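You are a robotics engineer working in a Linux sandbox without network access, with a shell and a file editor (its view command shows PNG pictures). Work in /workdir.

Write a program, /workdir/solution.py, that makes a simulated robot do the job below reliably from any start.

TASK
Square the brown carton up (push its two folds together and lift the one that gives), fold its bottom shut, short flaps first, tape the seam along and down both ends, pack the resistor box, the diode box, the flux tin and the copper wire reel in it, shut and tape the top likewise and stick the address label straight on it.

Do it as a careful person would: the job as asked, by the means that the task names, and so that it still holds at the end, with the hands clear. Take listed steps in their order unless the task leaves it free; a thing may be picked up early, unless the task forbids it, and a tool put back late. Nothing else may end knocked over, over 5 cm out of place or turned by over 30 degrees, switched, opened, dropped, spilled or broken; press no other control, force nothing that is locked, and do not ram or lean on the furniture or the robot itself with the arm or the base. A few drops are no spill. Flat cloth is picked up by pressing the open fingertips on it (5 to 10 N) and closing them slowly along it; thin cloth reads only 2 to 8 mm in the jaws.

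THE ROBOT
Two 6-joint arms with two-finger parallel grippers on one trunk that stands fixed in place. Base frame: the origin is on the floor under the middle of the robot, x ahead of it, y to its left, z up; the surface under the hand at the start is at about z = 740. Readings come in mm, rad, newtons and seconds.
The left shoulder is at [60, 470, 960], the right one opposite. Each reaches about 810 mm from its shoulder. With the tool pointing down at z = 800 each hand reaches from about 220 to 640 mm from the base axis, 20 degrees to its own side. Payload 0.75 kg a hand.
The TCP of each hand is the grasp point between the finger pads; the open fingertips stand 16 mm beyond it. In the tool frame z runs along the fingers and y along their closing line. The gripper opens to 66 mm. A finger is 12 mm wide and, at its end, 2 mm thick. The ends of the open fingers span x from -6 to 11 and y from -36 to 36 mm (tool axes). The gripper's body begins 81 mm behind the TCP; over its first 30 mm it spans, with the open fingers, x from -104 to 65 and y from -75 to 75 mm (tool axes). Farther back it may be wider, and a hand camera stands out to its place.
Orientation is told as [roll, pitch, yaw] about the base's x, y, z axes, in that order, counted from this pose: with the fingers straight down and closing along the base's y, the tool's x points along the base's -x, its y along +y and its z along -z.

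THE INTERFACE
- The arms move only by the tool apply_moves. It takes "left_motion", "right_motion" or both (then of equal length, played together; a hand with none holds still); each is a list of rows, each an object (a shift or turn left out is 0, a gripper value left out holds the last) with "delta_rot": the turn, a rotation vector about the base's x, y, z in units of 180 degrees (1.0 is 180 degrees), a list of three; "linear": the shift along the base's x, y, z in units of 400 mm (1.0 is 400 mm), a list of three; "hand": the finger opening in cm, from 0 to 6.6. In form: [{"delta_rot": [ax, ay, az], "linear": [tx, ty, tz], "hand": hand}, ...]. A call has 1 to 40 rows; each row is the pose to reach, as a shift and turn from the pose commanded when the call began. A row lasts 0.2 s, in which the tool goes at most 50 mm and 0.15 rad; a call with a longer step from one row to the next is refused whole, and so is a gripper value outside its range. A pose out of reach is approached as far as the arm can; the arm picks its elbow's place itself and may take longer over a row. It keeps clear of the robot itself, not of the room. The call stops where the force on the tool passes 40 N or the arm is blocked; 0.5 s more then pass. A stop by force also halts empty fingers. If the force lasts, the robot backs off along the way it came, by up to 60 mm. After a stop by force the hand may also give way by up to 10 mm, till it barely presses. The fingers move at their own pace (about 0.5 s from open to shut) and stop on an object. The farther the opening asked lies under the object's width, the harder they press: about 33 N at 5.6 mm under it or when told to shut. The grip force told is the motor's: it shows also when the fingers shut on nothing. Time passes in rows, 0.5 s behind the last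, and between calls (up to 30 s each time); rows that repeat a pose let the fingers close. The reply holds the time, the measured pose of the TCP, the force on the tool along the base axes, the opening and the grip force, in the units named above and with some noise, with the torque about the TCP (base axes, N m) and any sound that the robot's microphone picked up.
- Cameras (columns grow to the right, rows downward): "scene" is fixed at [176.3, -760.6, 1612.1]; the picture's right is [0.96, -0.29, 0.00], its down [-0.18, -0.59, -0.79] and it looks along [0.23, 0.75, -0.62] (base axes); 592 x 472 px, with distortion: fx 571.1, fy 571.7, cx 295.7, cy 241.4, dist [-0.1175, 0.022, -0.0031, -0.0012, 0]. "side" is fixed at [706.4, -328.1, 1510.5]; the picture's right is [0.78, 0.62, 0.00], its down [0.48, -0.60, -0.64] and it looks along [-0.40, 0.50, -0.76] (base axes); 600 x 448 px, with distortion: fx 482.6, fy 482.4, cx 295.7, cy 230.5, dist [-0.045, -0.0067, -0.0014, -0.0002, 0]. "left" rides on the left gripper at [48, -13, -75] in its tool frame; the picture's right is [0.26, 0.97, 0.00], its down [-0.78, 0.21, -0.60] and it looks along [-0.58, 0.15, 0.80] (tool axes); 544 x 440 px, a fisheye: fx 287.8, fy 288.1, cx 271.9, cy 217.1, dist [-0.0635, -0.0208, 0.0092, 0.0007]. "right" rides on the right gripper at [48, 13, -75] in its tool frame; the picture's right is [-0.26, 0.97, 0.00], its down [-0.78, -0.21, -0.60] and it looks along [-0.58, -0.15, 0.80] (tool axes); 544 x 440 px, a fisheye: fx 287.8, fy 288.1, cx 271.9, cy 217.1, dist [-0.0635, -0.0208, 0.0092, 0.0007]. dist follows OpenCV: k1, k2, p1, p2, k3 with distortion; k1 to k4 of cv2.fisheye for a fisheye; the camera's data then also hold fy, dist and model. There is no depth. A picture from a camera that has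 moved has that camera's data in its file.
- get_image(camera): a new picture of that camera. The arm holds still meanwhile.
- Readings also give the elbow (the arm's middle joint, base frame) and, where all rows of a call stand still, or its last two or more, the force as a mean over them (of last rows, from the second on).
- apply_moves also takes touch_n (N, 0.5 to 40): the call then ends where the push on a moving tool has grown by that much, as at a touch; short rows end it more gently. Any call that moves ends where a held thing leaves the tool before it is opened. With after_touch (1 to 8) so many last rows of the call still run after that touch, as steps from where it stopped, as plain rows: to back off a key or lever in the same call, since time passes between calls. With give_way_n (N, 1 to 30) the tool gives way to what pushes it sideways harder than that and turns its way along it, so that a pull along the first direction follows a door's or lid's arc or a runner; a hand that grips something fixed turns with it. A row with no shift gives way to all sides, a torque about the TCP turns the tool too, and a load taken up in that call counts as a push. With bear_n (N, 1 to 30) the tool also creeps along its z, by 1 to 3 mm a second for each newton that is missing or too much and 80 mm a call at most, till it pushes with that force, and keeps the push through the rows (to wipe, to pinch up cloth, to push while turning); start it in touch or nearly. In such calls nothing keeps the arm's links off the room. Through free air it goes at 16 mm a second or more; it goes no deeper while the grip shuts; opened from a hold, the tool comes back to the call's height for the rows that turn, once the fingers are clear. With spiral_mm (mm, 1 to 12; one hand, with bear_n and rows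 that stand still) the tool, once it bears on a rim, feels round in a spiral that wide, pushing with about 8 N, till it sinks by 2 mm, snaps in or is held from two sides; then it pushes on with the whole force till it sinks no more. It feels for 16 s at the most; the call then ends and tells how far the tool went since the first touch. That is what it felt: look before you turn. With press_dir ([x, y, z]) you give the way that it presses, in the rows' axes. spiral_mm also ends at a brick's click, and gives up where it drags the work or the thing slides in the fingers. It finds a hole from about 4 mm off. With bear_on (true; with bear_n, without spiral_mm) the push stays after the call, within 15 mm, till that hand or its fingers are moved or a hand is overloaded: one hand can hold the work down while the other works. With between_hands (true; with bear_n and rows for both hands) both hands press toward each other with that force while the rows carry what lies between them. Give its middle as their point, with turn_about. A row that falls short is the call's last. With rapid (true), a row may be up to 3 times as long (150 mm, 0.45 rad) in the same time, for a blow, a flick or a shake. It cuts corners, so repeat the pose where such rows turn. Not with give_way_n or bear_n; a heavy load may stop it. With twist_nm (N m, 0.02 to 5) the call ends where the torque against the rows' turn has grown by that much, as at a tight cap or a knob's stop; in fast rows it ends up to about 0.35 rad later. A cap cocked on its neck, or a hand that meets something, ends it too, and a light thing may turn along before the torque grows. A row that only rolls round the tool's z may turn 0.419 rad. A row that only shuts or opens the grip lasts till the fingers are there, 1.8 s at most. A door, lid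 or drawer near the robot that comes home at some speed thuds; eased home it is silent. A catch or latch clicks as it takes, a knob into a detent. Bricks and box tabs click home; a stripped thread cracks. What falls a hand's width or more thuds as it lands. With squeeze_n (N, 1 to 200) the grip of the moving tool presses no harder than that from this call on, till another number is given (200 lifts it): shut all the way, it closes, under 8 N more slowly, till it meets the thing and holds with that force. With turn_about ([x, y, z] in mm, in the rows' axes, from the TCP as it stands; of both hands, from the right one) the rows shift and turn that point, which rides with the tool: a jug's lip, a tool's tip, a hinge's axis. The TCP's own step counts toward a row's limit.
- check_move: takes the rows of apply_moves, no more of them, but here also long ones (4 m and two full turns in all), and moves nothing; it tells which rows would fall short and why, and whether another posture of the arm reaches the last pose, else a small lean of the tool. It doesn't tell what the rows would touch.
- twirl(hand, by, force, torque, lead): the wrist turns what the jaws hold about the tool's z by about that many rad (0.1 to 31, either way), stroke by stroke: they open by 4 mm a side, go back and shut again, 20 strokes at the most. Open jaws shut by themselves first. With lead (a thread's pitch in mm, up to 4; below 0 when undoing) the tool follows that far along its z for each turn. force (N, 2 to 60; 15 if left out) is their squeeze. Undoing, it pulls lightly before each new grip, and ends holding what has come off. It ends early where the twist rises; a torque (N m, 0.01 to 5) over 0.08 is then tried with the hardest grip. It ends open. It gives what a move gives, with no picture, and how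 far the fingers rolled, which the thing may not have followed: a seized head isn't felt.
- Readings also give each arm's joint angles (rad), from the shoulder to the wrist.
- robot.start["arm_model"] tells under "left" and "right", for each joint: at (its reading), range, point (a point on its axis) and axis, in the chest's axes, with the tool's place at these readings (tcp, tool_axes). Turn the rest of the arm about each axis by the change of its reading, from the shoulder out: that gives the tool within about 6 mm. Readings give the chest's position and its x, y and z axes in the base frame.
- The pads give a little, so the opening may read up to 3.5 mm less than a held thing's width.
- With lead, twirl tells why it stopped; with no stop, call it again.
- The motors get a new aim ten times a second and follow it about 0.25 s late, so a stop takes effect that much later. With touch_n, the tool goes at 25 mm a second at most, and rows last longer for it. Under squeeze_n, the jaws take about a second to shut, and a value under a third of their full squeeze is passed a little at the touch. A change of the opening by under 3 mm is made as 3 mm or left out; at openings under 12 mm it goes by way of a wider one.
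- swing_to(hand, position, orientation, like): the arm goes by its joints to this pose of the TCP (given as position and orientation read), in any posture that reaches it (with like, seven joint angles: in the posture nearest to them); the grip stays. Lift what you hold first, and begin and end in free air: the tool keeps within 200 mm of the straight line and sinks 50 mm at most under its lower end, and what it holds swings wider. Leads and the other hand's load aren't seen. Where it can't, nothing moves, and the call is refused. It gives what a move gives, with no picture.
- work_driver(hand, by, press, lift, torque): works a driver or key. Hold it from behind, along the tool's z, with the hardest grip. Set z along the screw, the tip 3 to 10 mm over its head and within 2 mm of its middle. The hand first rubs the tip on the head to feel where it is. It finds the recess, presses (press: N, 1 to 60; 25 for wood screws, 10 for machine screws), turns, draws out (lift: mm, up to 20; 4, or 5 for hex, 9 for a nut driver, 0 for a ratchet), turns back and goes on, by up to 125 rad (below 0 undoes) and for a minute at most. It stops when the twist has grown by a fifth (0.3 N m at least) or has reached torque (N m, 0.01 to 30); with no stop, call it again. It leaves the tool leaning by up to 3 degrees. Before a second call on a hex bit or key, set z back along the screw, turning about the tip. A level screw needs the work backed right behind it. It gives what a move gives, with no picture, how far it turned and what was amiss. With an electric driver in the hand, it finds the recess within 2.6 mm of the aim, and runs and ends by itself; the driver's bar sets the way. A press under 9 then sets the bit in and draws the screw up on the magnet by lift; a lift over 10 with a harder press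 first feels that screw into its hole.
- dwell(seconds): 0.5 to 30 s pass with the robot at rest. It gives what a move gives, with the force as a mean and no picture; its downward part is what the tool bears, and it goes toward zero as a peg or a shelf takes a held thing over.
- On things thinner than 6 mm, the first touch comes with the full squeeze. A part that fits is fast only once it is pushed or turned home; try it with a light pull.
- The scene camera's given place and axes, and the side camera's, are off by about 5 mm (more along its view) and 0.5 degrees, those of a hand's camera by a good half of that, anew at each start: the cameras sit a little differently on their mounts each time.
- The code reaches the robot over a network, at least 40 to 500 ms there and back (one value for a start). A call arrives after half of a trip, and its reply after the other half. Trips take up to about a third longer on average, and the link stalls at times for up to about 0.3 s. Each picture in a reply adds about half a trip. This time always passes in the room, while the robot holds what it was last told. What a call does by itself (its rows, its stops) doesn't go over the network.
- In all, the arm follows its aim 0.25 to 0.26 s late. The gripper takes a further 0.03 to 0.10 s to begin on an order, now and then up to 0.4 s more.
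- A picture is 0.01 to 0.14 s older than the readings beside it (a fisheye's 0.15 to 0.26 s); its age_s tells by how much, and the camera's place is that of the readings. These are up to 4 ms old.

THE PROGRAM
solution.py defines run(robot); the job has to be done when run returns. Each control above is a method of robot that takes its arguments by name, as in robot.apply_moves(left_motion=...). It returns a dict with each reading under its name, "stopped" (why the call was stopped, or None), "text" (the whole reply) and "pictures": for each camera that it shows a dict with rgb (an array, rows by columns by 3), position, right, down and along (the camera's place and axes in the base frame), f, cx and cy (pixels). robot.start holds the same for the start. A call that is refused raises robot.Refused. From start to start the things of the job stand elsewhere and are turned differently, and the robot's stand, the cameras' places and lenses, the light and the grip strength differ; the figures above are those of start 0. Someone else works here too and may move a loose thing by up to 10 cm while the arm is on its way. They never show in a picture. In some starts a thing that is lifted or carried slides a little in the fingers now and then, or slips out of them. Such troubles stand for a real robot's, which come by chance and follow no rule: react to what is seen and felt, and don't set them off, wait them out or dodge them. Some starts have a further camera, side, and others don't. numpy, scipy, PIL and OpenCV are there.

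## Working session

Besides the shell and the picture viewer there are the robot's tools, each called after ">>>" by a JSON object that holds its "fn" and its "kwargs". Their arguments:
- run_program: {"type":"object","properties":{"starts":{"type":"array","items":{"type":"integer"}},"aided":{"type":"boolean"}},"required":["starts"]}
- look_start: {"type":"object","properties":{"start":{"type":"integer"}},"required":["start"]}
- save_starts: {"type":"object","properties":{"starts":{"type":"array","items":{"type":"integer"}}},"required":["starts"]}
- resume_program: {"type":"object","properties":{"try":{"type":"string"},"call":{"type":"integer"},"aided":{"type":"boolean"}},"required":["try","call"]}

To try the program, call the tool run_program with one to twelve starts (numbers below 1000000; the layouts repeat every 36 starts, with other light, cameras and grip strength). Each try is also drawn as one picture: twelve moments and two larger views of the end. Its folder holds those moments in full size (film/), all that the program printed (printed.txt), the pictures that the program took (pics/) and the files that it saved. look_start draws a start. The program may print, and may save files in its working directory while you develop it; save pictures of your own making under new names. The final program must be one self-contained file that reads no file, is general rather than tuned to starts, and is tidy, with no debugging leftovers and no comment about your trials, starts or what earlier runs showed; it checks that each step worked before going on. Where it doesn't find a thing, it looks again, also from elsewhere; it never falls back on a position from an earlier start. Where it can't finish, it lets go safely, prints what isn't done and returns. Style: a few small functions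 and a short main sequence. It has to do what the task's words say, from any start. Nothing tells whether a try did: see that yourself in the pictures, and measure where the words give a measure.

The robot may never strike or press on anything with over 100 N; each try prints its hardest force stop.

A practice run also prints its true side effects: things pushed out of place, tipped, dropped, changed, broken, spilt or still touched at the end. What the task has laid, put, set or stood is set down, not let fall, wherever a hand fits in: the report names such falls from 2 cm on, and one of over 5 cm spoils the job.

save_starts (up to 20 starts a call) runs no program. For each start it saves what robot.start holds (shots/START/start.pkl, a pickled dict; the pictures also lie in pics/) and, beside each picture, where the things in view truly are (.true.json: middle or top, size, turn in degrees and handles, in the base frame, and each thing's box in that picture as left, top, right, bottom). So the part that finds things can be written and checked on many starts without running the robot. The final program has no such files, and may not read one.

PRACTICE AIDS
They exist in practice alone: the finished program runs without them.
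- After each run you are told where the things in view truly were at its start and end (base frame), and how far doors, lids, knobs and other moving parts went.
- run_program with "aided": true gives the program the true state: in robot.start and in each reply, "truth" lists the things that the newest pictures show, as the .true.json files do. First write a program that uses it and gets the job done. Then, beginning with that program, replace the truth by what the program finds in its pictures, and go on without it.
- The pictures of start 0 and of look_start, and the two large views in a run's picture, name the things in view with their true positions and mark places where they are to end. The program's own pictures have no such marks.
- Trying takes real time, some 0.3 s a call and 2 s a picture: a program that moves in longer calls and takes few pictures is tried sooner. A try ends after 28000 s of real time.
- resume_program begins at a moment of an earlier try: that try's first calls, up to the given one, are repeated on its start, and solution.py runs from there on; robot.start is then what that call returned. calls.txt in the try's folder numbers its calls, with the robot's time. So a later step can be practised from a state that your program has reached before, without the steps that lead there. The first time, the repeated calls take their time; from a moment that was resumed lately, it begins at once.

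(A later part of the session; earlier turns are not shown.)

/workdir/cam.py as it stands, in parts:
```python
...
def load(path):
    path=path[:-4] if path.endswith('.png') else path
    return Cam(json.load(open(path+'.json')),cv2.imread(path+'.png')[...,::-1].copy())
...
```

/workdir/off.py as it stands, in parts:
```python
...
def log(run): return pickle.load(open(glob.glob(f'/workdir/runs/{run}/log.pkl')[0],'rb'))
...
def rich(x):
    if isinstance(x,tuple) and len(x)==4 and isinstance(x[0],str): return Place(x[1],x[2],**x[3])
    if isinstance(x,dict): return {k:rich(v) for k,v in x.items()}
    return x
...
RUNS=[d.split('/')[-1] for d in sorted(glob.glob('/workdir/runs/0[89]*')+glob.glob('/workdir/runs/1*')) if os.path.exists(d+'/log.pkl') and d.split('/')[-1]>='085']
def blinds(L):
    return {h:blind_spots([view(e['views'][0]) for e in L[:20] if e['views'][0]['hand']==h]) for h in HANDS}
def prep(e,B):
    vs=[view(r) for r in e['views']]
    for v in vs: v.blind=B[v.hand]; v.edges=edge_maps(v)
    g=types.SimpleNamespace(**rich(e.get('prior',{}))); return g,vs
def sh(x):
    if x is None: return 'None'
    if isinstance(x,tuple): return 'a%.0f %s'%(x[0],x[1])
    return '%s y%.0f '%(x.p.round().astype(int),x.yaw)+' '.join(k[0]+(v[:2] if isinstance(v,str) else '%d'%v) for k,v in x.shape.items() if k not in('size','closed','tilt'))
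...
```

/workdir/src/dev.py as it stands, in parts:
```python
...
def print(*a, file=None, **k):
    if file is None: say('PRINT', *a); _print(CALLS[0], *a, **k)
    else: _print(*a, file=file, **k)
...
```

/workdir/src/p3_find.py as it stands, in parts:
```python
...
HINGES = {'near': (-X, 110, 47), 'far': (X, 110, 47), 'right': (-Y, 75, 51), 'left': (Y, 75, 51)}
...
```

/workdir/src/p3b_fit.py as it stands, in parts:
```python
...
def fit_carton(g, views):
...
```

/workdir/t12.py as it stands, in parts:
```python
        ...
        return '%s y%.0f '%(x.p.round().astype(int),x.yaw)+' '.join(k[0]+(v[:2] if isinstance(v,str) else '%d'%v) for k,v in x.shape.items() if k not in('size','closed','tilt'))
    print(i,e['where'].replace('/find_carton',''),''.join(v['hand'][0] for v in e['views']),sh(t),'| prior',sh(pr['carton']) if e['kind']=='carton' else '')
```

View /workdir/v/a.png

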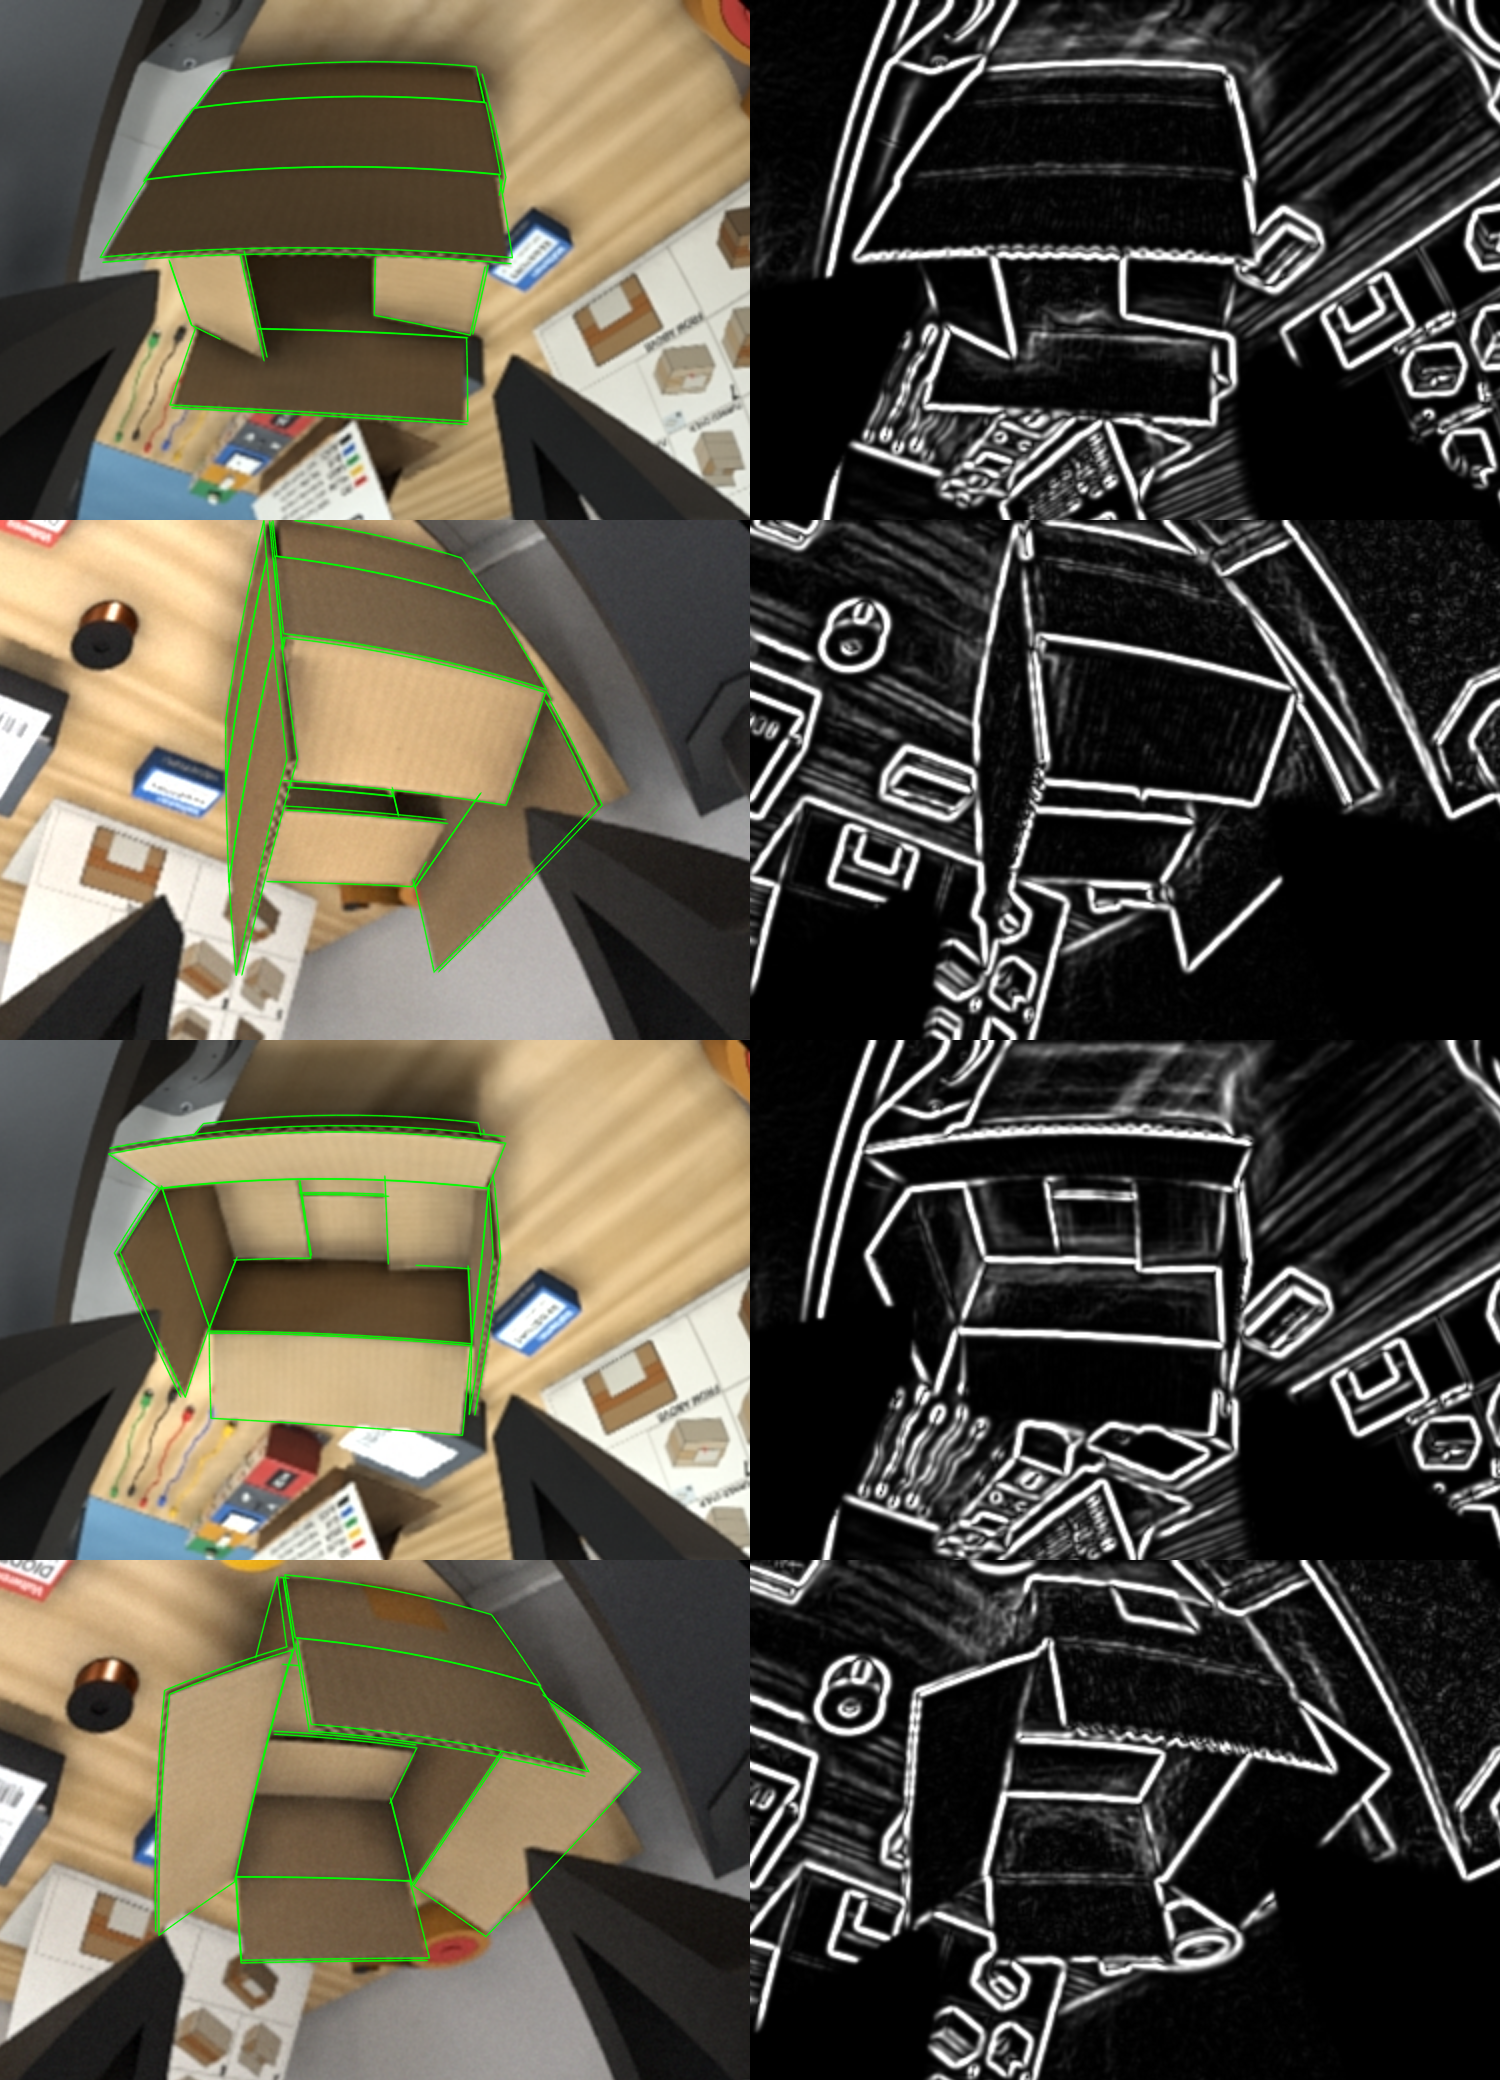

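```bash
cd /workdir; cat > t21.py <<'E'
from off import *
from multiprocessing import Pool
cv2.setNumThreads(1)
def do(run):
    L=log(run); B=blinds(L); out=[]
    for i,e in enumerate(L):
        if e['kind']!='carton' or e['prior']['carton'] is None or e['true'] is None: continue
        g,vs=prep(e,B); t=rich(e['true']); got=fit_carton(g,vs); out.append((run,i,e['where'],len(vs),g.carton,t,got))
    return out
if __name__=='__main__':
    R=sum(Pool(2).map(do,RUNS,1),[]); pickle.dump(R,open('v/cart.pkl','wb'))
E
cat > t22.py <<'E'
from off import *
R=pickle.load(open('v/cart.pkl','rb'))
for run in RUNS:
    r=[x for x in R if x[0]==run]
    if not r: continue
    D=np.array([[*(got.p-t.p)[:2],got.yaw-t.yaw]+[got.shape[k]-t.shape[k] for k in ('shear',*HINGES)] if got else [99]*8 for _,_,_,_,p,t,got in r]); m=np.median(D,0); m[3:]=0
    print(run,len(r),'median',m[:3],'mad',np.median(abs(D-m),0))
    for x,d in zip(r,D):
        if (abs(d-m)>(5,5,2,5,7,7,7,7)).any(): print('    ',x[1],x[2].replace('/find_carton',''),x[3],'T',sh(x[5]),'tilt%.0f'%x[5].shape['tilt'],'G',sh(x[6]))
E
time OMP_NUM_THREADS=1 python3 t21.py; python3 t22.py
```

```text
085_start13 1 median [ 1.9 -3.2  0. ] mad [ 0.   0.   0.   1.   4.  12.   4.9  0. ]
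     27 square_up/lay_ready 2 T [373 266 746] y-2 lly s2 n0 f0 r0 l0 tilt1 G [375 262 745] y-2 lly s3 n-4 f12 r5 l0
085_start24 9 median [-5.3  4.1  1.2] mad [0.3 0.9 0.3 1.  3.  3.  1.9 1. ]
     30 square_up/lay_ready 2 T [362 288 746] y9 lly s2 n0 f0 r0 l0 tilt1 G [357 295 745] y11 lly s1 n-3 f8 r3 l-1
     31 square_up/lay_ready 2 T [367 289 746] y6 lly s2 n0 f0 r0 l0 tilt1 G [362 296 745] y6 lly s1 n-3 f9 r3 l-1
     32 square_up/lay_ready 2 T [368 288 746] y4 lly s2 n0 f0 r0 l0 tilt1 G [363 295 745] y5 lly s1 n-3 f9 r2 l-1
     33 square_up 2 T [382 236 818] y1 lly s82 n0 f0 r0 l0 tilt0 G [376 241 819] y2 lly s82 n2 f-3 r34 l1
     35 push_shorts_singly 1 T [388 181 866] y32 lst s87 n48 f0 r0 l0 tilt0 G [377 182 868] y33 lst s79 n61 f-5 r1 l-3
085_start25 4 median [-2.7  3.   0.8] mad [0.1 0.4 0.  1.3 2.  6.5 4.5 0. ]
085_start4 4 median [1.5 1.8 0.3] mad [0.5 0.2 0.1 2.  3.  6.  2.  2. ]
086_start11 14 median [ 1.5 -1.1  0.4] mad [ 0.4  0.9  0.2  1.2 11.5  4.5  2.   1.4]
     39 push_shorts_singly 1 T [374 184 866] y32 lst s77 n0 f0 r0 l0 tilt0 G [374 184 866] y32 lst s79 n12 f4 r-11 l-2
     40 push_shorts_singly 1 T [389 193 868] y31 lst s86 n62 f0 r-1 l0 tilt1 G [384 188 866] y32 lst s79 n73 f-3 r-2 l-1
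     42 fold_shorts 2 T [383 190 866] y31 lst s87 n62 f107 r-1 l-1 tilt0 G [383 188 872] y31 lst s85 n19 f116 r-3 l-5
     44 fold_longs 2 T [374 195 866] y32 lst s87 n99 f92 r45 l45 tilt0 G [376 194 866] y32 lst s87 n152 f95 r46 l47
     49 tape/line_up 2 T [370 180 866] y31 lst s87 n99 f92 r53 l53 tilt0 G [372 179 866] y31 lst s86 n84 f87 r55 l55
     50 tape/line_up 2 T [370 192 866] y35 lst s87 n99 f92 r53 l53 tilt0 G [371 191 866] y35 lst s86 n150 f94 r52 l45
     51 tape 1 T [371 186 866] y34 lst s87 n99 f92 r90 l90 tilt0 G [373 187 866] y35 lst s85 n88 f86 r87 l89
     55 tape/line_up 2 T [364 176 866] y33 lst s87 n99 f92 r53 l53 tilt0 G [366 175 866] y34 lst s87 n148 f62 r54 l54
     56 tape 1 T [366 173 866] y33 lst s87 n99 f92 r90 l90 tilt0 G [368 173 866] y34 lst s85 n114 f86 r141 l89
086_start13 15 median [ 2.4 -2.6  0.1] mad [0.5 0.7 0.2 0.9 7.  2.5 2.1 1.1]
     27 square_up/lay_ready 2 T [372 267 746] y-2 lly s2 n0 f0 r0 l0 tilt1 G [374 263 745] y-2 lly s3 n-4 f15 r-1 l2
     30 push_shorts_singly 1 T [383 194 867] y32 lst s88 n64 f0 r1 l0 tilt0 G [376 187 866] y32 lst s80 n82 f-4 r2 l0
     34 fold_longs 2 T [370 202 866] y34 lst s87 n101 f98 r48 l46 tilt0 G [373 199 866] y34 lst s87 n156 f99 r51 l47
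     35 tape/line_up 2 T [379 189 866] y36 lst s87 n101 f98 r48 l46 tilt0 G [382 186 866] y36 lst s88 n157 f100 r51 l47
     36 tape 1 T [382 184 866] y36 lst s87 n101 f98 r90 l90 tilt0 G [383 183 866] y36 lst s85 n98 f86 r87 l89
     40 tape/line_up 2 T [374 176 866] y35 lst s87 n101 f98 r53 l53 tilt0 G [377 174 866] y35 lst s88 n164 f98 r55 l54
     41 tape 1 T [376 170 866] y34 lst s87 n101 f98 r90 l90 tilt0 G [377 169 866] y35 lst s86 n108 f81 r90 l92
     45 tape/line_up 2 T [370 164 866] y34 lst s87 n101 f98 r53 l53 tilt0 G [373 162 866] y34 lst s87 n155 f98 r55 l54
     46 tape/line_up 2 T [355 190 866] y36 lst s87 n101 f98 r53 l53 tilt0 G [358 187 866] y36 lst s87 n157 f98 r52 l54
     47 tape 1 T [357 186 866] y35 lst s87 n101 f98 r90 l90 tilt0 G [358 185 866] y36 lst s85 n94 f86 r87 l89
086_start24 14 median [-4.2  4.8  1.1] mad [0.6 0.5 0.2 0.6 3.5 3.  1.1 0.5]
     35 square_up/lay_ready 2 T [366 287 746] y1 lly s2 n0 f0 r0 l0 tilt1 G [361 294 745] y2 lly s1 n-2 f8 r2 l0
     36 square_up 2 T [368 226 818] y-2 lly s83 n0 f0 r0 l0 tilt0 G [364 231 819] y-1 lly s83 n1 f1 r18 l0
     38 push_shorts_singly 1 T [392 184 866] y30 lst s86 n63 f0 r0 l0 tilt0 G [381 186 868] y31 lst s79 n75 f-3 r1 l-2
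     42 fold_longs 2 T [389 188 866] y30 lst s87 n99 f97 r46 l48 tilt0 G [386 193 866] y31 lst s87 n151 f100 r47 l47
     43 tape/line_up 2 T [397 182 866] y34 lst s87 n99 f97 r46 l47 tilt0 G [394 187 866] y35 lst s87 n149 f100 r51 l46
     44 tape 1 T [399 179 866] y34 lst s87 n98 f97 r90 l90 tilt0 G [395 186 866] y35 lst s86 n89 f86 r88 l90
     48 tape/line_up 2 T [397 176 866] y33 lst s87 n98 f97 r53 l53 tilt0 G [393 181 866] y34 lst s87 n148 f97 r54 l55
     49 tape 1 T [398 172 866] y32 lst s87 n98 f97 r90 l90 tilt0 G [395 179 866] y34 lst s86 n101 f81 r88 l90
086_start25 9 median [-2.7  1.6  0.5] mad [ 0.4  1.5  0.1  1.   3.  11.1  5.   1. ]
     33 square_up/lay_ready 2 T [386 265 746] y-5 lly s2 n0 f0 r0 l0 tilt1 G [384 268 745] y-5 lly s0 n-3 f9 r-9 l-3
     34 square_up/lay_ready 2 T [371 267 746] y-2 lly s2 n0 f0 r0 l0 tilt1 G [368 267 745] y-1 lly s3 n-2 f12 r4 l0
     35 square_up/lay_ready 2 T [369 259 746] y-2 lly s2 n0 f0 r0 l0 tilt1 G [366 260 746] y-2 lly s2 n-3 f11 r3 l-1
     36 square_up/lay_ready 2 T [369 266 746] y-1 lly s2 n0 f0 r0 l0 tilt1 G [366 266 745] y-1 lly s3 n-3 f12 r5 l0
     37 square_up 2 T [372 125 746] y2 lly s2 n0 f0 r0 l0 tilt1 G [364 195 819] y-0 lly s87 n8 f0 r14 l3
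     38 square_up/lay_ready 2 T [372 125 746] y2 lly s2 n0 f0 r0 l0 tilt1 G [371 129 746] y3 lly s3 n-2 f14 r5 l0
     40 square_up/lay_ready 2 T [372 266 746] y-2 lly s2 n0 f0 r0 l0 tilt1 G [369 268 745] y-0 lly s3 n-7 f15 r9 l3
     41 square_up 2 T [359 128 746] y-6 lly s2 n0 f0 r0 l0 tilt1 G [366 197 819] y-4 lly s84 n22 f3 r2 l-12
086_start4 15 median [ 1.4 -1.3  0.5] mad [0.6 1.  0.3 1.  6.  6.  3.9 1.3]
     30 square_up/lay_ready 2 T [371 269 746] y-1 lly s2 n0 f0 r0 l0 tilt1 G [373 265 745] y-1 lly s1 n-6 f9 r6 l0
     31 square_up 2 T [371 136 746] y-1 lly s2 n0 f0 r0 l0 tilt1 G [368 204 819] y-1 lly s85 n10 f0 r22 l2
     35 push_shorts_singly 1 T [376 185 866] y32 lst s78 n0 f0 r0 l0 tilt0 G [375 185 866] y31 lst s83 n7 f7 r-13 l-3
     36 push_shorts_singly 1 T [388 190 866] y32 lst s87 n61 f0 r0 l-1 tilt0 G [380 196 866] y41 lst s80 n65 f-2 r-35 l1
     38 fold_shorts 2 T [388 192 866] y32 lst s87 n60 f98 r0 l-1 tilt0 G [389 190 866] y33 lst s86 n17 f103 r2 l0
     40 fold_longs 2 T [378 196 866] y33 lst s87 n100 f97 r41 l45 tilt0 G [380 193 866] y33 lst s88 n152 f104 r42 l47
     41 fold_longs 2 T [378 196 866] y33 lst s87 n100 f97 r41 l45 tilt0 G [380 194 866] y33 lst s86 n159 f103 r41 l46
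     42 fold_longs 2 T [376 201 866] y32 lst s87 n100 f97 r44 l48 tilt0 G [378 200 866] y32 lst s86 n154 f103 r44 l47
     43 tape/line_up 2 T [386 187 866] y34 lst s87 n100 f97 r44 l48 tilt0 G [387 185 866] y35 lst s87 n156 f102 r46 l47
086_start6 15 median [-1.7 -2.5  0.1] mad [0.7 0.3 0.2 0.7 6.  2.4 2.  1. ]
     30 square_up/lay_ready 2 T [375 271 746] y0 lly s2 n0 f0 r0 l0 tilt1 G [371 272 745] y-0 lly s1 n-6 f12 r6 l0
     31 square_up 2 T [378 221 818] y-2 lly s82 n0 f0 r0 l0 tilt0 G [376 218 819] y-3 lly s82 n-2 f2 r18 l0
     32 push_shorts_singly 1 T [381 190 866] y32 lst s79 n0 f0 r0 l0 tilt0 G [377 183 866] y34 lst s78 n6 f0 r-10 l-1
     33 push_shorts_singly 1 T [390 197 866] y32 lst s88 n62 f0 r1 l0 tilt0 G [382 192 866] y32 lst s82 n74 f-3 r4 l0
     37 fold_longs 2 T [381 206 866] y32 lst s87 n97 f96 r48 l45 tilt0 G [381 204 866] y32 lst s89 n157 f97 r52 l47
     39 tape 1 T [396 183 866] y35 lst s87 n97 f96 r90 l90 tilt0 G [394 182 866] y35 lst s86 n119 f102 r91 l93
     43 tape/line_up 2 T [385 171 866] y33 lst s87 n97 f96 r53 l53 tilt0 G [384 169 866] y34 lst s87 n97 f88 r55 l54
     44 tape/line_up 2 T [376 190 866] y36 lst s87 n97 f96 r53 l53 tilt0 G [374 187 866] y36 lst s87 n152 f96 r53 l55
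     45 tape 1 T [378 186 866] y35 lst s87 n97 f96 r90 l90 tilt0 G [375 186 866] y36 lst s86 n102 f87 r88 l90
     49 tape/line_up 2 T [370 180 866] y35 lst s87 n97 f96 r53 l53 tilt0 G [370 177 866] y35 lst s88 n151 f88 r55 l54
     50 tape 1 T [372 176 866] y35 lst s87 n97 f96 r90 l90 tilt0 G [369 176 866] y35 lst s86 n108 f102 r90 l92
088_start0 6 median [-2.5 -3.5  0.2] mad [0.3 0.2 0.2 2.  3.  3.  3.  0. ]
     44 square_up/lay_ready 2 T [499 264 746] y9 lly s2 n0 f0 r0 l0 tilt1 G [495 260 746] y8 lly s0 n2 f1 r-8 l6
     49 square_up/lay_ready 2 T [372 268 746] y1 lly s2 n0 f0 r0 l0 tilt1 G [370 264 745] y0 lly s1 n-3 f9 r2 l0
088_start1 28 median [6.  0.3 0.3] mad [0.4 0.4 0.3 0.4 1.9 1.3 1.6 0.2]
     30 square_up/lay_ready 2 T [374 259 746] y-2 lly s2 n0 f0 r0 l0 tilt1 G [379 262 745] y-2 lly s3 n-6 f11 r6 l5
     31 square_up/lay_ready 2 T [376 266 746] y-3 lly s2 n0 f0 r0 l0 tilt1 G [381 269 746] y-3 lly s1 n-5 f8 r-7 l-1
     32 square_up 2 T [379 215 818] y-9 lly s85 n0 f0 r0 l0 tilt0 G [385 215 820] y-9 lly s85 n3 f2 r15 l-2
     34 push_shorts_singly 1 T [378 186 866] y33 lst s88 n64 f0 r0 l0 tilt0 G [378 182 866] y33 lst s81 n78 f-2 r2 l0
     38 fold_longs 2 T [364 191 866] y32 lst s87 n100 f97 r48 l49 tilt0 G [371 191 866] y33 lst s87 n153 f99 r51 l47
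     39 tape 1 T [367 186 866] y33 lst s87 n100 f97 r90 l90 tilt0 G [374 188 866] y33 lst s87 n95 f87 r88 l90
     44 tape 2 T [384 196 866] y30 lst s87 n99 f97 r90 l90 tilt0 G [390 197 866] y30 lst s87 n136 f84 r74 l89
     45 tip_over 2 T [404 201 866] y1 lst s87 n99 f97 r90 l90 tilt0 G [410 201 866] y1 lst s85 n81 f82 r76 l76
     46 tip_over 2 T [390 200 854] y1 lon s87 n0 f0 r0 l0 tilt2 G [395 199 854] y1 lon s89 n-13 f1 r-2 l0
     62 fold_longs 2 T [366 189 792] y27 lst s92 n100 f98 r45 l47 tilt0 G [372 189 792] y26 lst s93 n148 f98 r48 l48
     63 tape/line_up 2 T [369 191 792] y34 lst s92 n100 f98 r45 l47 tilt0 G [376 191 792] y34 lst s92 n152 f101 r47 l47
     64 tape 1 T [369 191 792] y34 lst s92 n100 f98 r90 l90 tilt0 G [375 191 792] y34 lst s90 n93 f86 r89 l90
     69 tape 2 T [384 200 792] y31 lst s92 n99 f98 r90 l90 tilt0 G [390 200 792] y31 lst s92 n156 f59 r74 l69
088_start25 6 median [-2.8  0.6  0.2] mad [ 0.2  0.3  0.4  1.   2.5 10.4  3.5  0.6]
     33 square_up/lay_ready 2 T [386 265 746] y-5 lly s2 n0 f0 r0 l0 tilt1 G [383 265 745] y-5 lly s3 n-2 f8 r3 l1
     34 square_up/lay_ready 2 T [368 269 746] y-1 lly s2 n0 f0 r0 l0 tilt1 G [366 270 745] y-1 lly s3 n-3 f11 r5 l-1
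     35 square_up/lay_ready 2 T [336 227 746] y11 lly s2 n0 f0 r0 l0 tilt1 G [334 227 746] y11 lly s1 n-33 f19 r2 l0
     36 square_up/lay_ready 2 T [376 264 746] y1 lly s2 n0 f0 r0 l0 tilt1 G [373 267 745] y1 lly s2 n-1 f12 r6 l1
     38 square_up/lay_ready 2 T [371 267 746] y0 lly s2 n0 f0 r0 l0 tilt1 G [368 269 745] y1 lly s3 n-1 f10 r4 l0
088_start31 6 median [3.6 1.2 0.2] mad [ 0.3  0.2  0.1  1.8  3.5 11.5  3.5  0. ]
     38 square_up/lay_ready 2 T [372 300 746] y-10 lly s2 n0 f0 r0 l0 tilt1 G [376 301 746] y-10 lly s3 n-3 f11 r-3 l0
     39 square_up/lay_ready 2 T [359 289 746] y-3 lly s2 n0 f0 r0 l0 tilt1 G [363 290 745] y-3 lly s3 n-3 f15 r4 l1
     41 square_up/lay_ready 2 T [372 284 746] y-1 lly s2 n0 f0 r0 l0 tilt1 G [375 285 745] y0 lly s4 n-5 f13 r7 l0
     43 square_up/lay_ready 2 T [372 284 746] y0 lly s2 n0 f0 r0 l0 tilt1 G [375 286 745] y0 lly s4 n-3 f11 r6 l0
088_start4 6 median [1.4 1.1 0.6] mad [0.1 0.1 0.1 2.  6.  6.  4.5 0.6]
     33 square_up/lay_ready 2 T [372 265 746] y0 lly s2 n0 f0 r0 l0 tilt1 G [374 267 745] y1 lly s1 n-6 f12 r6 l0
     35 square_up/lay_ready 2 T [372 265 746] y0 lly s2 n0 f0 r0 l0 tilt1 G [373 266 745] y1 lly s1 n-6 f12 r6 l0
089_start0 13 median [-2.7 -1.8  0.3] mad [0.4 1.3 0.2 1.  4.  6.  2.5 4.3]
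     45 square_up 2 T [384 207 818] y-1 lly s83 n0 f0 r0 l0 tilt0 G [382 205 820] y-1 lly s83 n1 f0 r35 l4
     51 fold_longs 2 T [384 190 866] y34 lst s87 n97 f98 r48 l49 tilt0 G [381 188 866] y34 lst s87 n153 f60 r49 l45
     52 tape 1 T [386 186 866] y34 lst s87 n97 f98 r90 l90 tilt0 G [383 188 866] y35 lst s86 n88 f86 r88 l90
     58 tape/line_up 2 T [384 188 866] y34 lst s87 n97 f98 r90 l90 tilt0 G [382 185 866] y34 lst s86 n148 f61 r75 l106
     59 tape 1 T [384 186 866] y34 lst s87 n97 f98 r90 l90 tilt0 G [383 187 866] y34 lst s87 n91 f82 r76 l107
     65 tape/line_up 2 T [384 186 866] y34 lst s87 n97 f98 r90 l90 tilt0 G [382 185 866] y34 lst s86 n148 f61 r74 l71
     66 tape 1 T [385 186 866] y34 lst s87 n97 f98 r90 l90 tilt0 G [384 187 866] y34 lst s87 n91 f82 r76 l106
089_start17 17 median [ 8.2 -6.   0.2] mad [0.2 0.6 0.3 0.1 1.  1.7 2.  0.7]
     33 square_up/lay_ready 2 T [373 272 746] y0 lly s2 n0 f0 r0 l0 tilt1 G [380 269 745] y-1 lly s1 n-8 f21 r7 l-6
     34 square_up 2 T [383 224 818] y-11 lly s82 n0 f0 r0 l0 tilt0 G [389 220 820] y-11 lly s83 n0 f3 r12 l-6
     35 push_shorts_singly 1 T [372 187 866] y33 lst s76 n0 f0 r0 l0 tilt0 G [379 188 866] y32 lst s79 n7 f4 r0 l0
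     36 push_shorts_singly 1 T [384 199 866] y34 lst s88 n46 f0 r0 l0 tilt0 G [380 186 866] y33 lst s78 n57 f-3 r2 l-1
089_start21 16 median [-4.3  0.3  0.3] mad [0.7 0.7 0.2 0.6 2.8 9.2 4.7 2.3]
     34 square_up/lay_ready 2 T [372 264 746] y-4 lly s2 n0 f0 r0 l0 tilt1 G [367 265 745] y-4 lly s7 n0 f11 r6 l8
     35 square_up/lay_ready 2 T [371 263 746] y-5 lly s2 n0 f0 r0 l0 tilt1 G [365 266 746] y-4 lly s4 n-3 f9 r9 l7
     36 square_up/lay_ready 2 T [370 261 746] y-6 lly s2 n0 f0 r0 l0 tilt1 G [364 264 746] y-5 lly s2 n-6 f10 r-6 l-1
     37 square_up/lay_ready 2 T [365 261 746] y-2 lly s2 n0 f0 r0 l0 tilt1 G [360 259 745] y-2 lly s8 n0 f12 r7 l3
     38 square_up 2 T [374 206 818] y-14 lly s82 n0 f0 r0 l0 tilt0 G [368 205 820] y-14 lly s82 n4 f4 r12 l-5
     44 fold_longs 2 T [384 186 866] y32 lst s87 n99 f96 r49 l49 tilt0 G [381 186 866] y33 lst s88 n151 f97 r51 l48
     45 tape 1 T [386 180 866] y33 lst s87 n99 f96 r90 l90 tilt0 G [382 181 866] y33 lst s86 n105 f86 r87 l89
     51 tape/line_up 2 T [384 182 866] y32 lst s87 n99 f96 r90 l90 tilt0 G [382 183 866] y32 lst s87 n155 f84 r90 l89
     52 tape 1 T [386 180 866] y33 lst s87 n99 f96 r90 l90 tilt0 G [381 181 866] y33 lst s86 n87 f81 r74 l88
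     58 tape/line_up 2 T [384 180 866] y32 lst s87 n99 f96 r90 l90 tilt0 G [381 180 866] y33 lst s87 n140 f84 r73 l69
     59 tape 1 T [386 180 866] y33 lst s87 n99 f96 r90 l90 tilt0 G [381 179 866] y33 lst s86 n96 f81 r76 l106
089_start23 3 median [1.4 4.7 0.4] mad [0.1 0.8 0.1 2.  6.  5.5 7.9 0.8]
     33 square_up/lay_ready 2 T [371 275 746] y-1 lly s2 n0 f0 r0 l0 tilt1 G [373 279 745] y-0 lly s4 n-6 f13 r6 l0
     34 square_up/lay_ready 2 T [373 276 746] y-1 lly s2 n0 f0 r0 l0 tilt1 G [374 281 746] y-0 lly s3 n-6 f6 r8 l5
     35 square_up/lay_ready 2 T [372 281 746] y-2 lly s2 n0 f0 r0 l0 tilt1 G [374 284 746] y-1 lly s8 n-5 f2 r9 l0
089_start25 33 median [-2.6  0.6  0.2] mad [0.5 0.2 0.3 0.5 2.  1.2 1.1 1. ]
     33 square_up/lay_ready 2 T [384 265 746] y-6 lly s2 n0 f0 r0 l0 tilt1 G [381 266 745] y-6 lly s3 n-3 f11 r4 l-3
     37 push_shorts_singly 1 T [393 188 866] y32 lst s87 n63 f0 r0 l0 tilt0 G [392 186 868] y37 lst s83 n64 f-3 r-1 l-7
     41 fold_longs 2 T [388 191 866] y32 lst s87 n99 f100 r48 l49 tilt0 G [386 191 866] y32 lst s87 n152 f56 r50 l47
     42 tape/line_up 2 T [379 182 866] y33 lst s87 n99 f100 r48 l49 tilt0 G [377 183 866] y34 lst s87 n152 f103 r49 l42
     43 tape 1 T [382 178 866] y33 lst s87 n99 f100 r90 l90 tilt0 G [380 179 866] y34 lst s87 n88 f87 r88 l90
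     49 tape/untaped 2 T [380 179 866] y33 lst s87 n99 f100 r90 l90 tilt0 G [378 181 866] y33 lst s87 n140 f60 r73 l69
     51 tip_over 2 T [414 201 866] y0 lst s87 n99 f100 r90 l90 tilt0 G [411 202 866] y1 lst s86 n87 f82 r75 l75
     52 tip_over 2 T [401 199 854] y1 lon s87 n0 f0 r0 l0 tilt2 G [398 198 854] y0 lon s89 n-15 f3 r-3 l-2
     74 fold_longs 2 T [386 188 792] y31 lst s91 n98 f88 r45 l45 tilt0 G [384 189 792] y31 lst s92 n148 f88 r48 l46
     78 tape 1 T [386 187 792] y31 lst s91 n98 f90 r90 l90 tilt0 G [384 187 792] y31 lst s91 n82 f85 r89 l90
089_start28 15 median [ 3.2 -5.1 -0.9] mad [0.4 0.9 0.3 0.7 5.  3.1 3.1 1. ]
     34 square_up/lay_ready 2 T [358 261 746] y-8 lly s2 n0 f0 r0 l0 tilt1 G [362 254 745] y-9 lly s2 n-4 f9 r-1 l2
     35 square_up/lay_ready 2 T [372 260 746] y-1 lly s2 n0 f0 r0 l0 tilt1 G [376 254 745] y-1 lly s4 n-5 f15 r6 l-1
     37 push_shorts_singly 1 T [376 188 866] y33 lst s80 n0 f0 r0 l0 tilt0 G [379 185 866] y32 lst s80 n3 f3 r-12 l-1
     42 fold_longs 2 T [372 198 866] y36 lst s87 n99 f100 r49 l49 tilt0 G [376 192 866] y35 lst s88 n156 f103 r51 l47
     43 tape/line_up 2 T [380 192 866] y36 lst s87 n99 f100 r49 l49 tilt0 G [384 187 866] y35 lst s88 n151 f103 r52 l46
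     44 tape 1 T [383 186 866] y35 lst s87 n99 f100 r90 l90 tilt0 G [386 183 866] y35 lst s86 n88 f87 r88 l90
     50 tape/line_up 2 T [382 187 866] y36 lst s87 n99 f100 r90 l90 tilt0 G [386 182 866] y35 lst s87 n153 f64 r76 l107
     51 tape 1 T [382 186 866] y35 lst s87 n99 f100 r90 l90 tilt0 G [385 183 866] y35 lst s86 n84 f82 r76 l105
     57 tape/line_up 2 T [382 186 866] y36 lst s87 n99 f100 r90 l90 tilt0 G [385 181 866] y34 lst s87 n114 f61 r74 l71
     58 tape 1 T [383 184 866] y36 lst s87 n99 f100 r90 l90 tilt0 G [386 181 866] y35 lst s87 n85 f82 r77 l105
089_start31 20 median [ 2.8 -1.1  0.2] mad [0.7 0.8 0.2 0.8 1.  1.1 1.9 1. ]
     37 square_up/lay_ready 2 T [359 289 746] y-6 lly s2 n0 f0 r0 l0 tilt1 G [361 291 745] y-6 lly s3 n-7 f9 r9 l3
     38 square_up/lay_ready 2 T [372 284 746] y-1 lly s2 n0 f0 r0 l0 tilt1 G [376 285 745] y0 lly s3 n-5 f15 r7 l2
     39 square_up 2 T [386 234 818] y-10 lly s81 n0 f0 r0 l0 tilt0 G [388 233 820] y-10 lly s82 n0 f3 r19 l-3
     40 push_shorts_singly 1 T [373 182 866] y33 lst s75 n0 f0 r0 l0 tilt0 G [375 185 866] y32 lst s81 n1 f-1 r-13 l2
     41 push_shorts_singly 1 T [386 192 866] y33 lst s88 n64 f0 r0 l0 tilt0 G [375 184 866] y32 lst s75 n98 f-1 r-2 l0
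     46 tape/line_up 2 T [380 186 866] y35 lst s87 n97 f97 r48 l49 tilt0 G [384 185 866] y36 lst s88 n149 f97 r51 l47
     47 tape 1 T [384 182 866] y35 lst s87 n97 f97 r90 l90 tilt0 G [386 182 866] y36 lst s87 n100 f85 r88 l90
     53 tape/untaped 2 T [382 184 866] y35 lst s87 n97 f97 r90 l90 tilt0 G [385 183 866] y35 lst s88 n136 f84 r75 l70
     56 tip_over 2 T [414 202 866] y0 lst s87 n97 f97 r90 l90 tilt0 G [415 202 866] y0 lst s89 n140 f84 r75 l106
     57 tip_over 2 T [398 201 854] y0 lon s87 n0 f0 r0 l0 tilt3 G [400 198 854] y0 lon s88 n-15 f-2 r-1 l1
089_start4 16 median [ 1.2 -1.3  1. ] mad [0.3 0.8 0.5 1.  9.5 5.5 2.5 1. ]
     31 square_up 2 T [387 215 818] y-11 lly s81 n0 f0 r0 l0 tilt0 G [388 214 820] y-10 lly s81 n2 f1 r20 l0
     32 push_shorts_singly 1 T [376 184 867] y32 lst s77 n0 f0 r0 l0 tilt0 G [374 183 866] y31 lst s84 n-2 f6 r2 l-23
     33 push_shorts_singly 1 T [388 191 866] y32 lst s88 n62 f0 r0 l0 tilt0 G [379 199 867] y42 lst s79 n67 f0 r-35 l2
     35 fold_shorts 2 T [388 191 866] y32 lst s88 n62 f97 r-1 l-1 tilt0 G [389 189 866] y33 lst s87 n17 f102 r1 l0
     37 fold_longs 2 T [380 198 866] y33 lst s87 n99 f97 r45 l48 tilt0 G [382 197 866] y33 lst s86 n152 f104 r51 l48
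     38 tape/line_up 2 T [388 187 866] y34 lst s87 n99 f97 r45 l48 tilt0 G [389 186 866] y35 lst s86 n153 f102 r46 l42
     39 tape 1 T [390 180 866] y34 lst s87 n99 f97 r90 l90 tilt0 G [392 182 866] y36 lst s86 n106 f87 r88 l90
     41 tape/line_up 2 T [382 174 866] y35 lst s87 n99 f97 r53 l53 tilt0 G [383 174 866] y35 lst s86 n150 f105 r54 l55
     42 tape/line_up 2 T [372 188 866] y35 lst s87 n99 f97 r53 l53 tilt0 G [374 187 866] y35 lst s86 n153 f105 r52 l55
     43 tape 1 T [375 183 866] y35 lst s87 n99 f97 r90 l90 tilt0 G [376 184 866] y36 lst s86 n111 f81 r88 l90
     45 tape/line_up 2 T [366 178 866] y36 lst s87 n99 f97 r53 l53 tilt0 G [368 176 866] y36 lst s86 n149 f105 r54 l55
     46 tape/line_up 2 T [378 189 866] y37 lst s87 n99 f97 r53 l53 tilt0 G [379 187 866] y39 lst s87 n148 f102 r55 l54
     47 tape 1 T [380 183 866] y36 lst s87 n99 f97 r90 l90 tilt0 G [383 185 866] y38 lst s87 n96 f87 r88 l90
real	2m21.223s
user	4m24.498s
sys	0m4.150s
```

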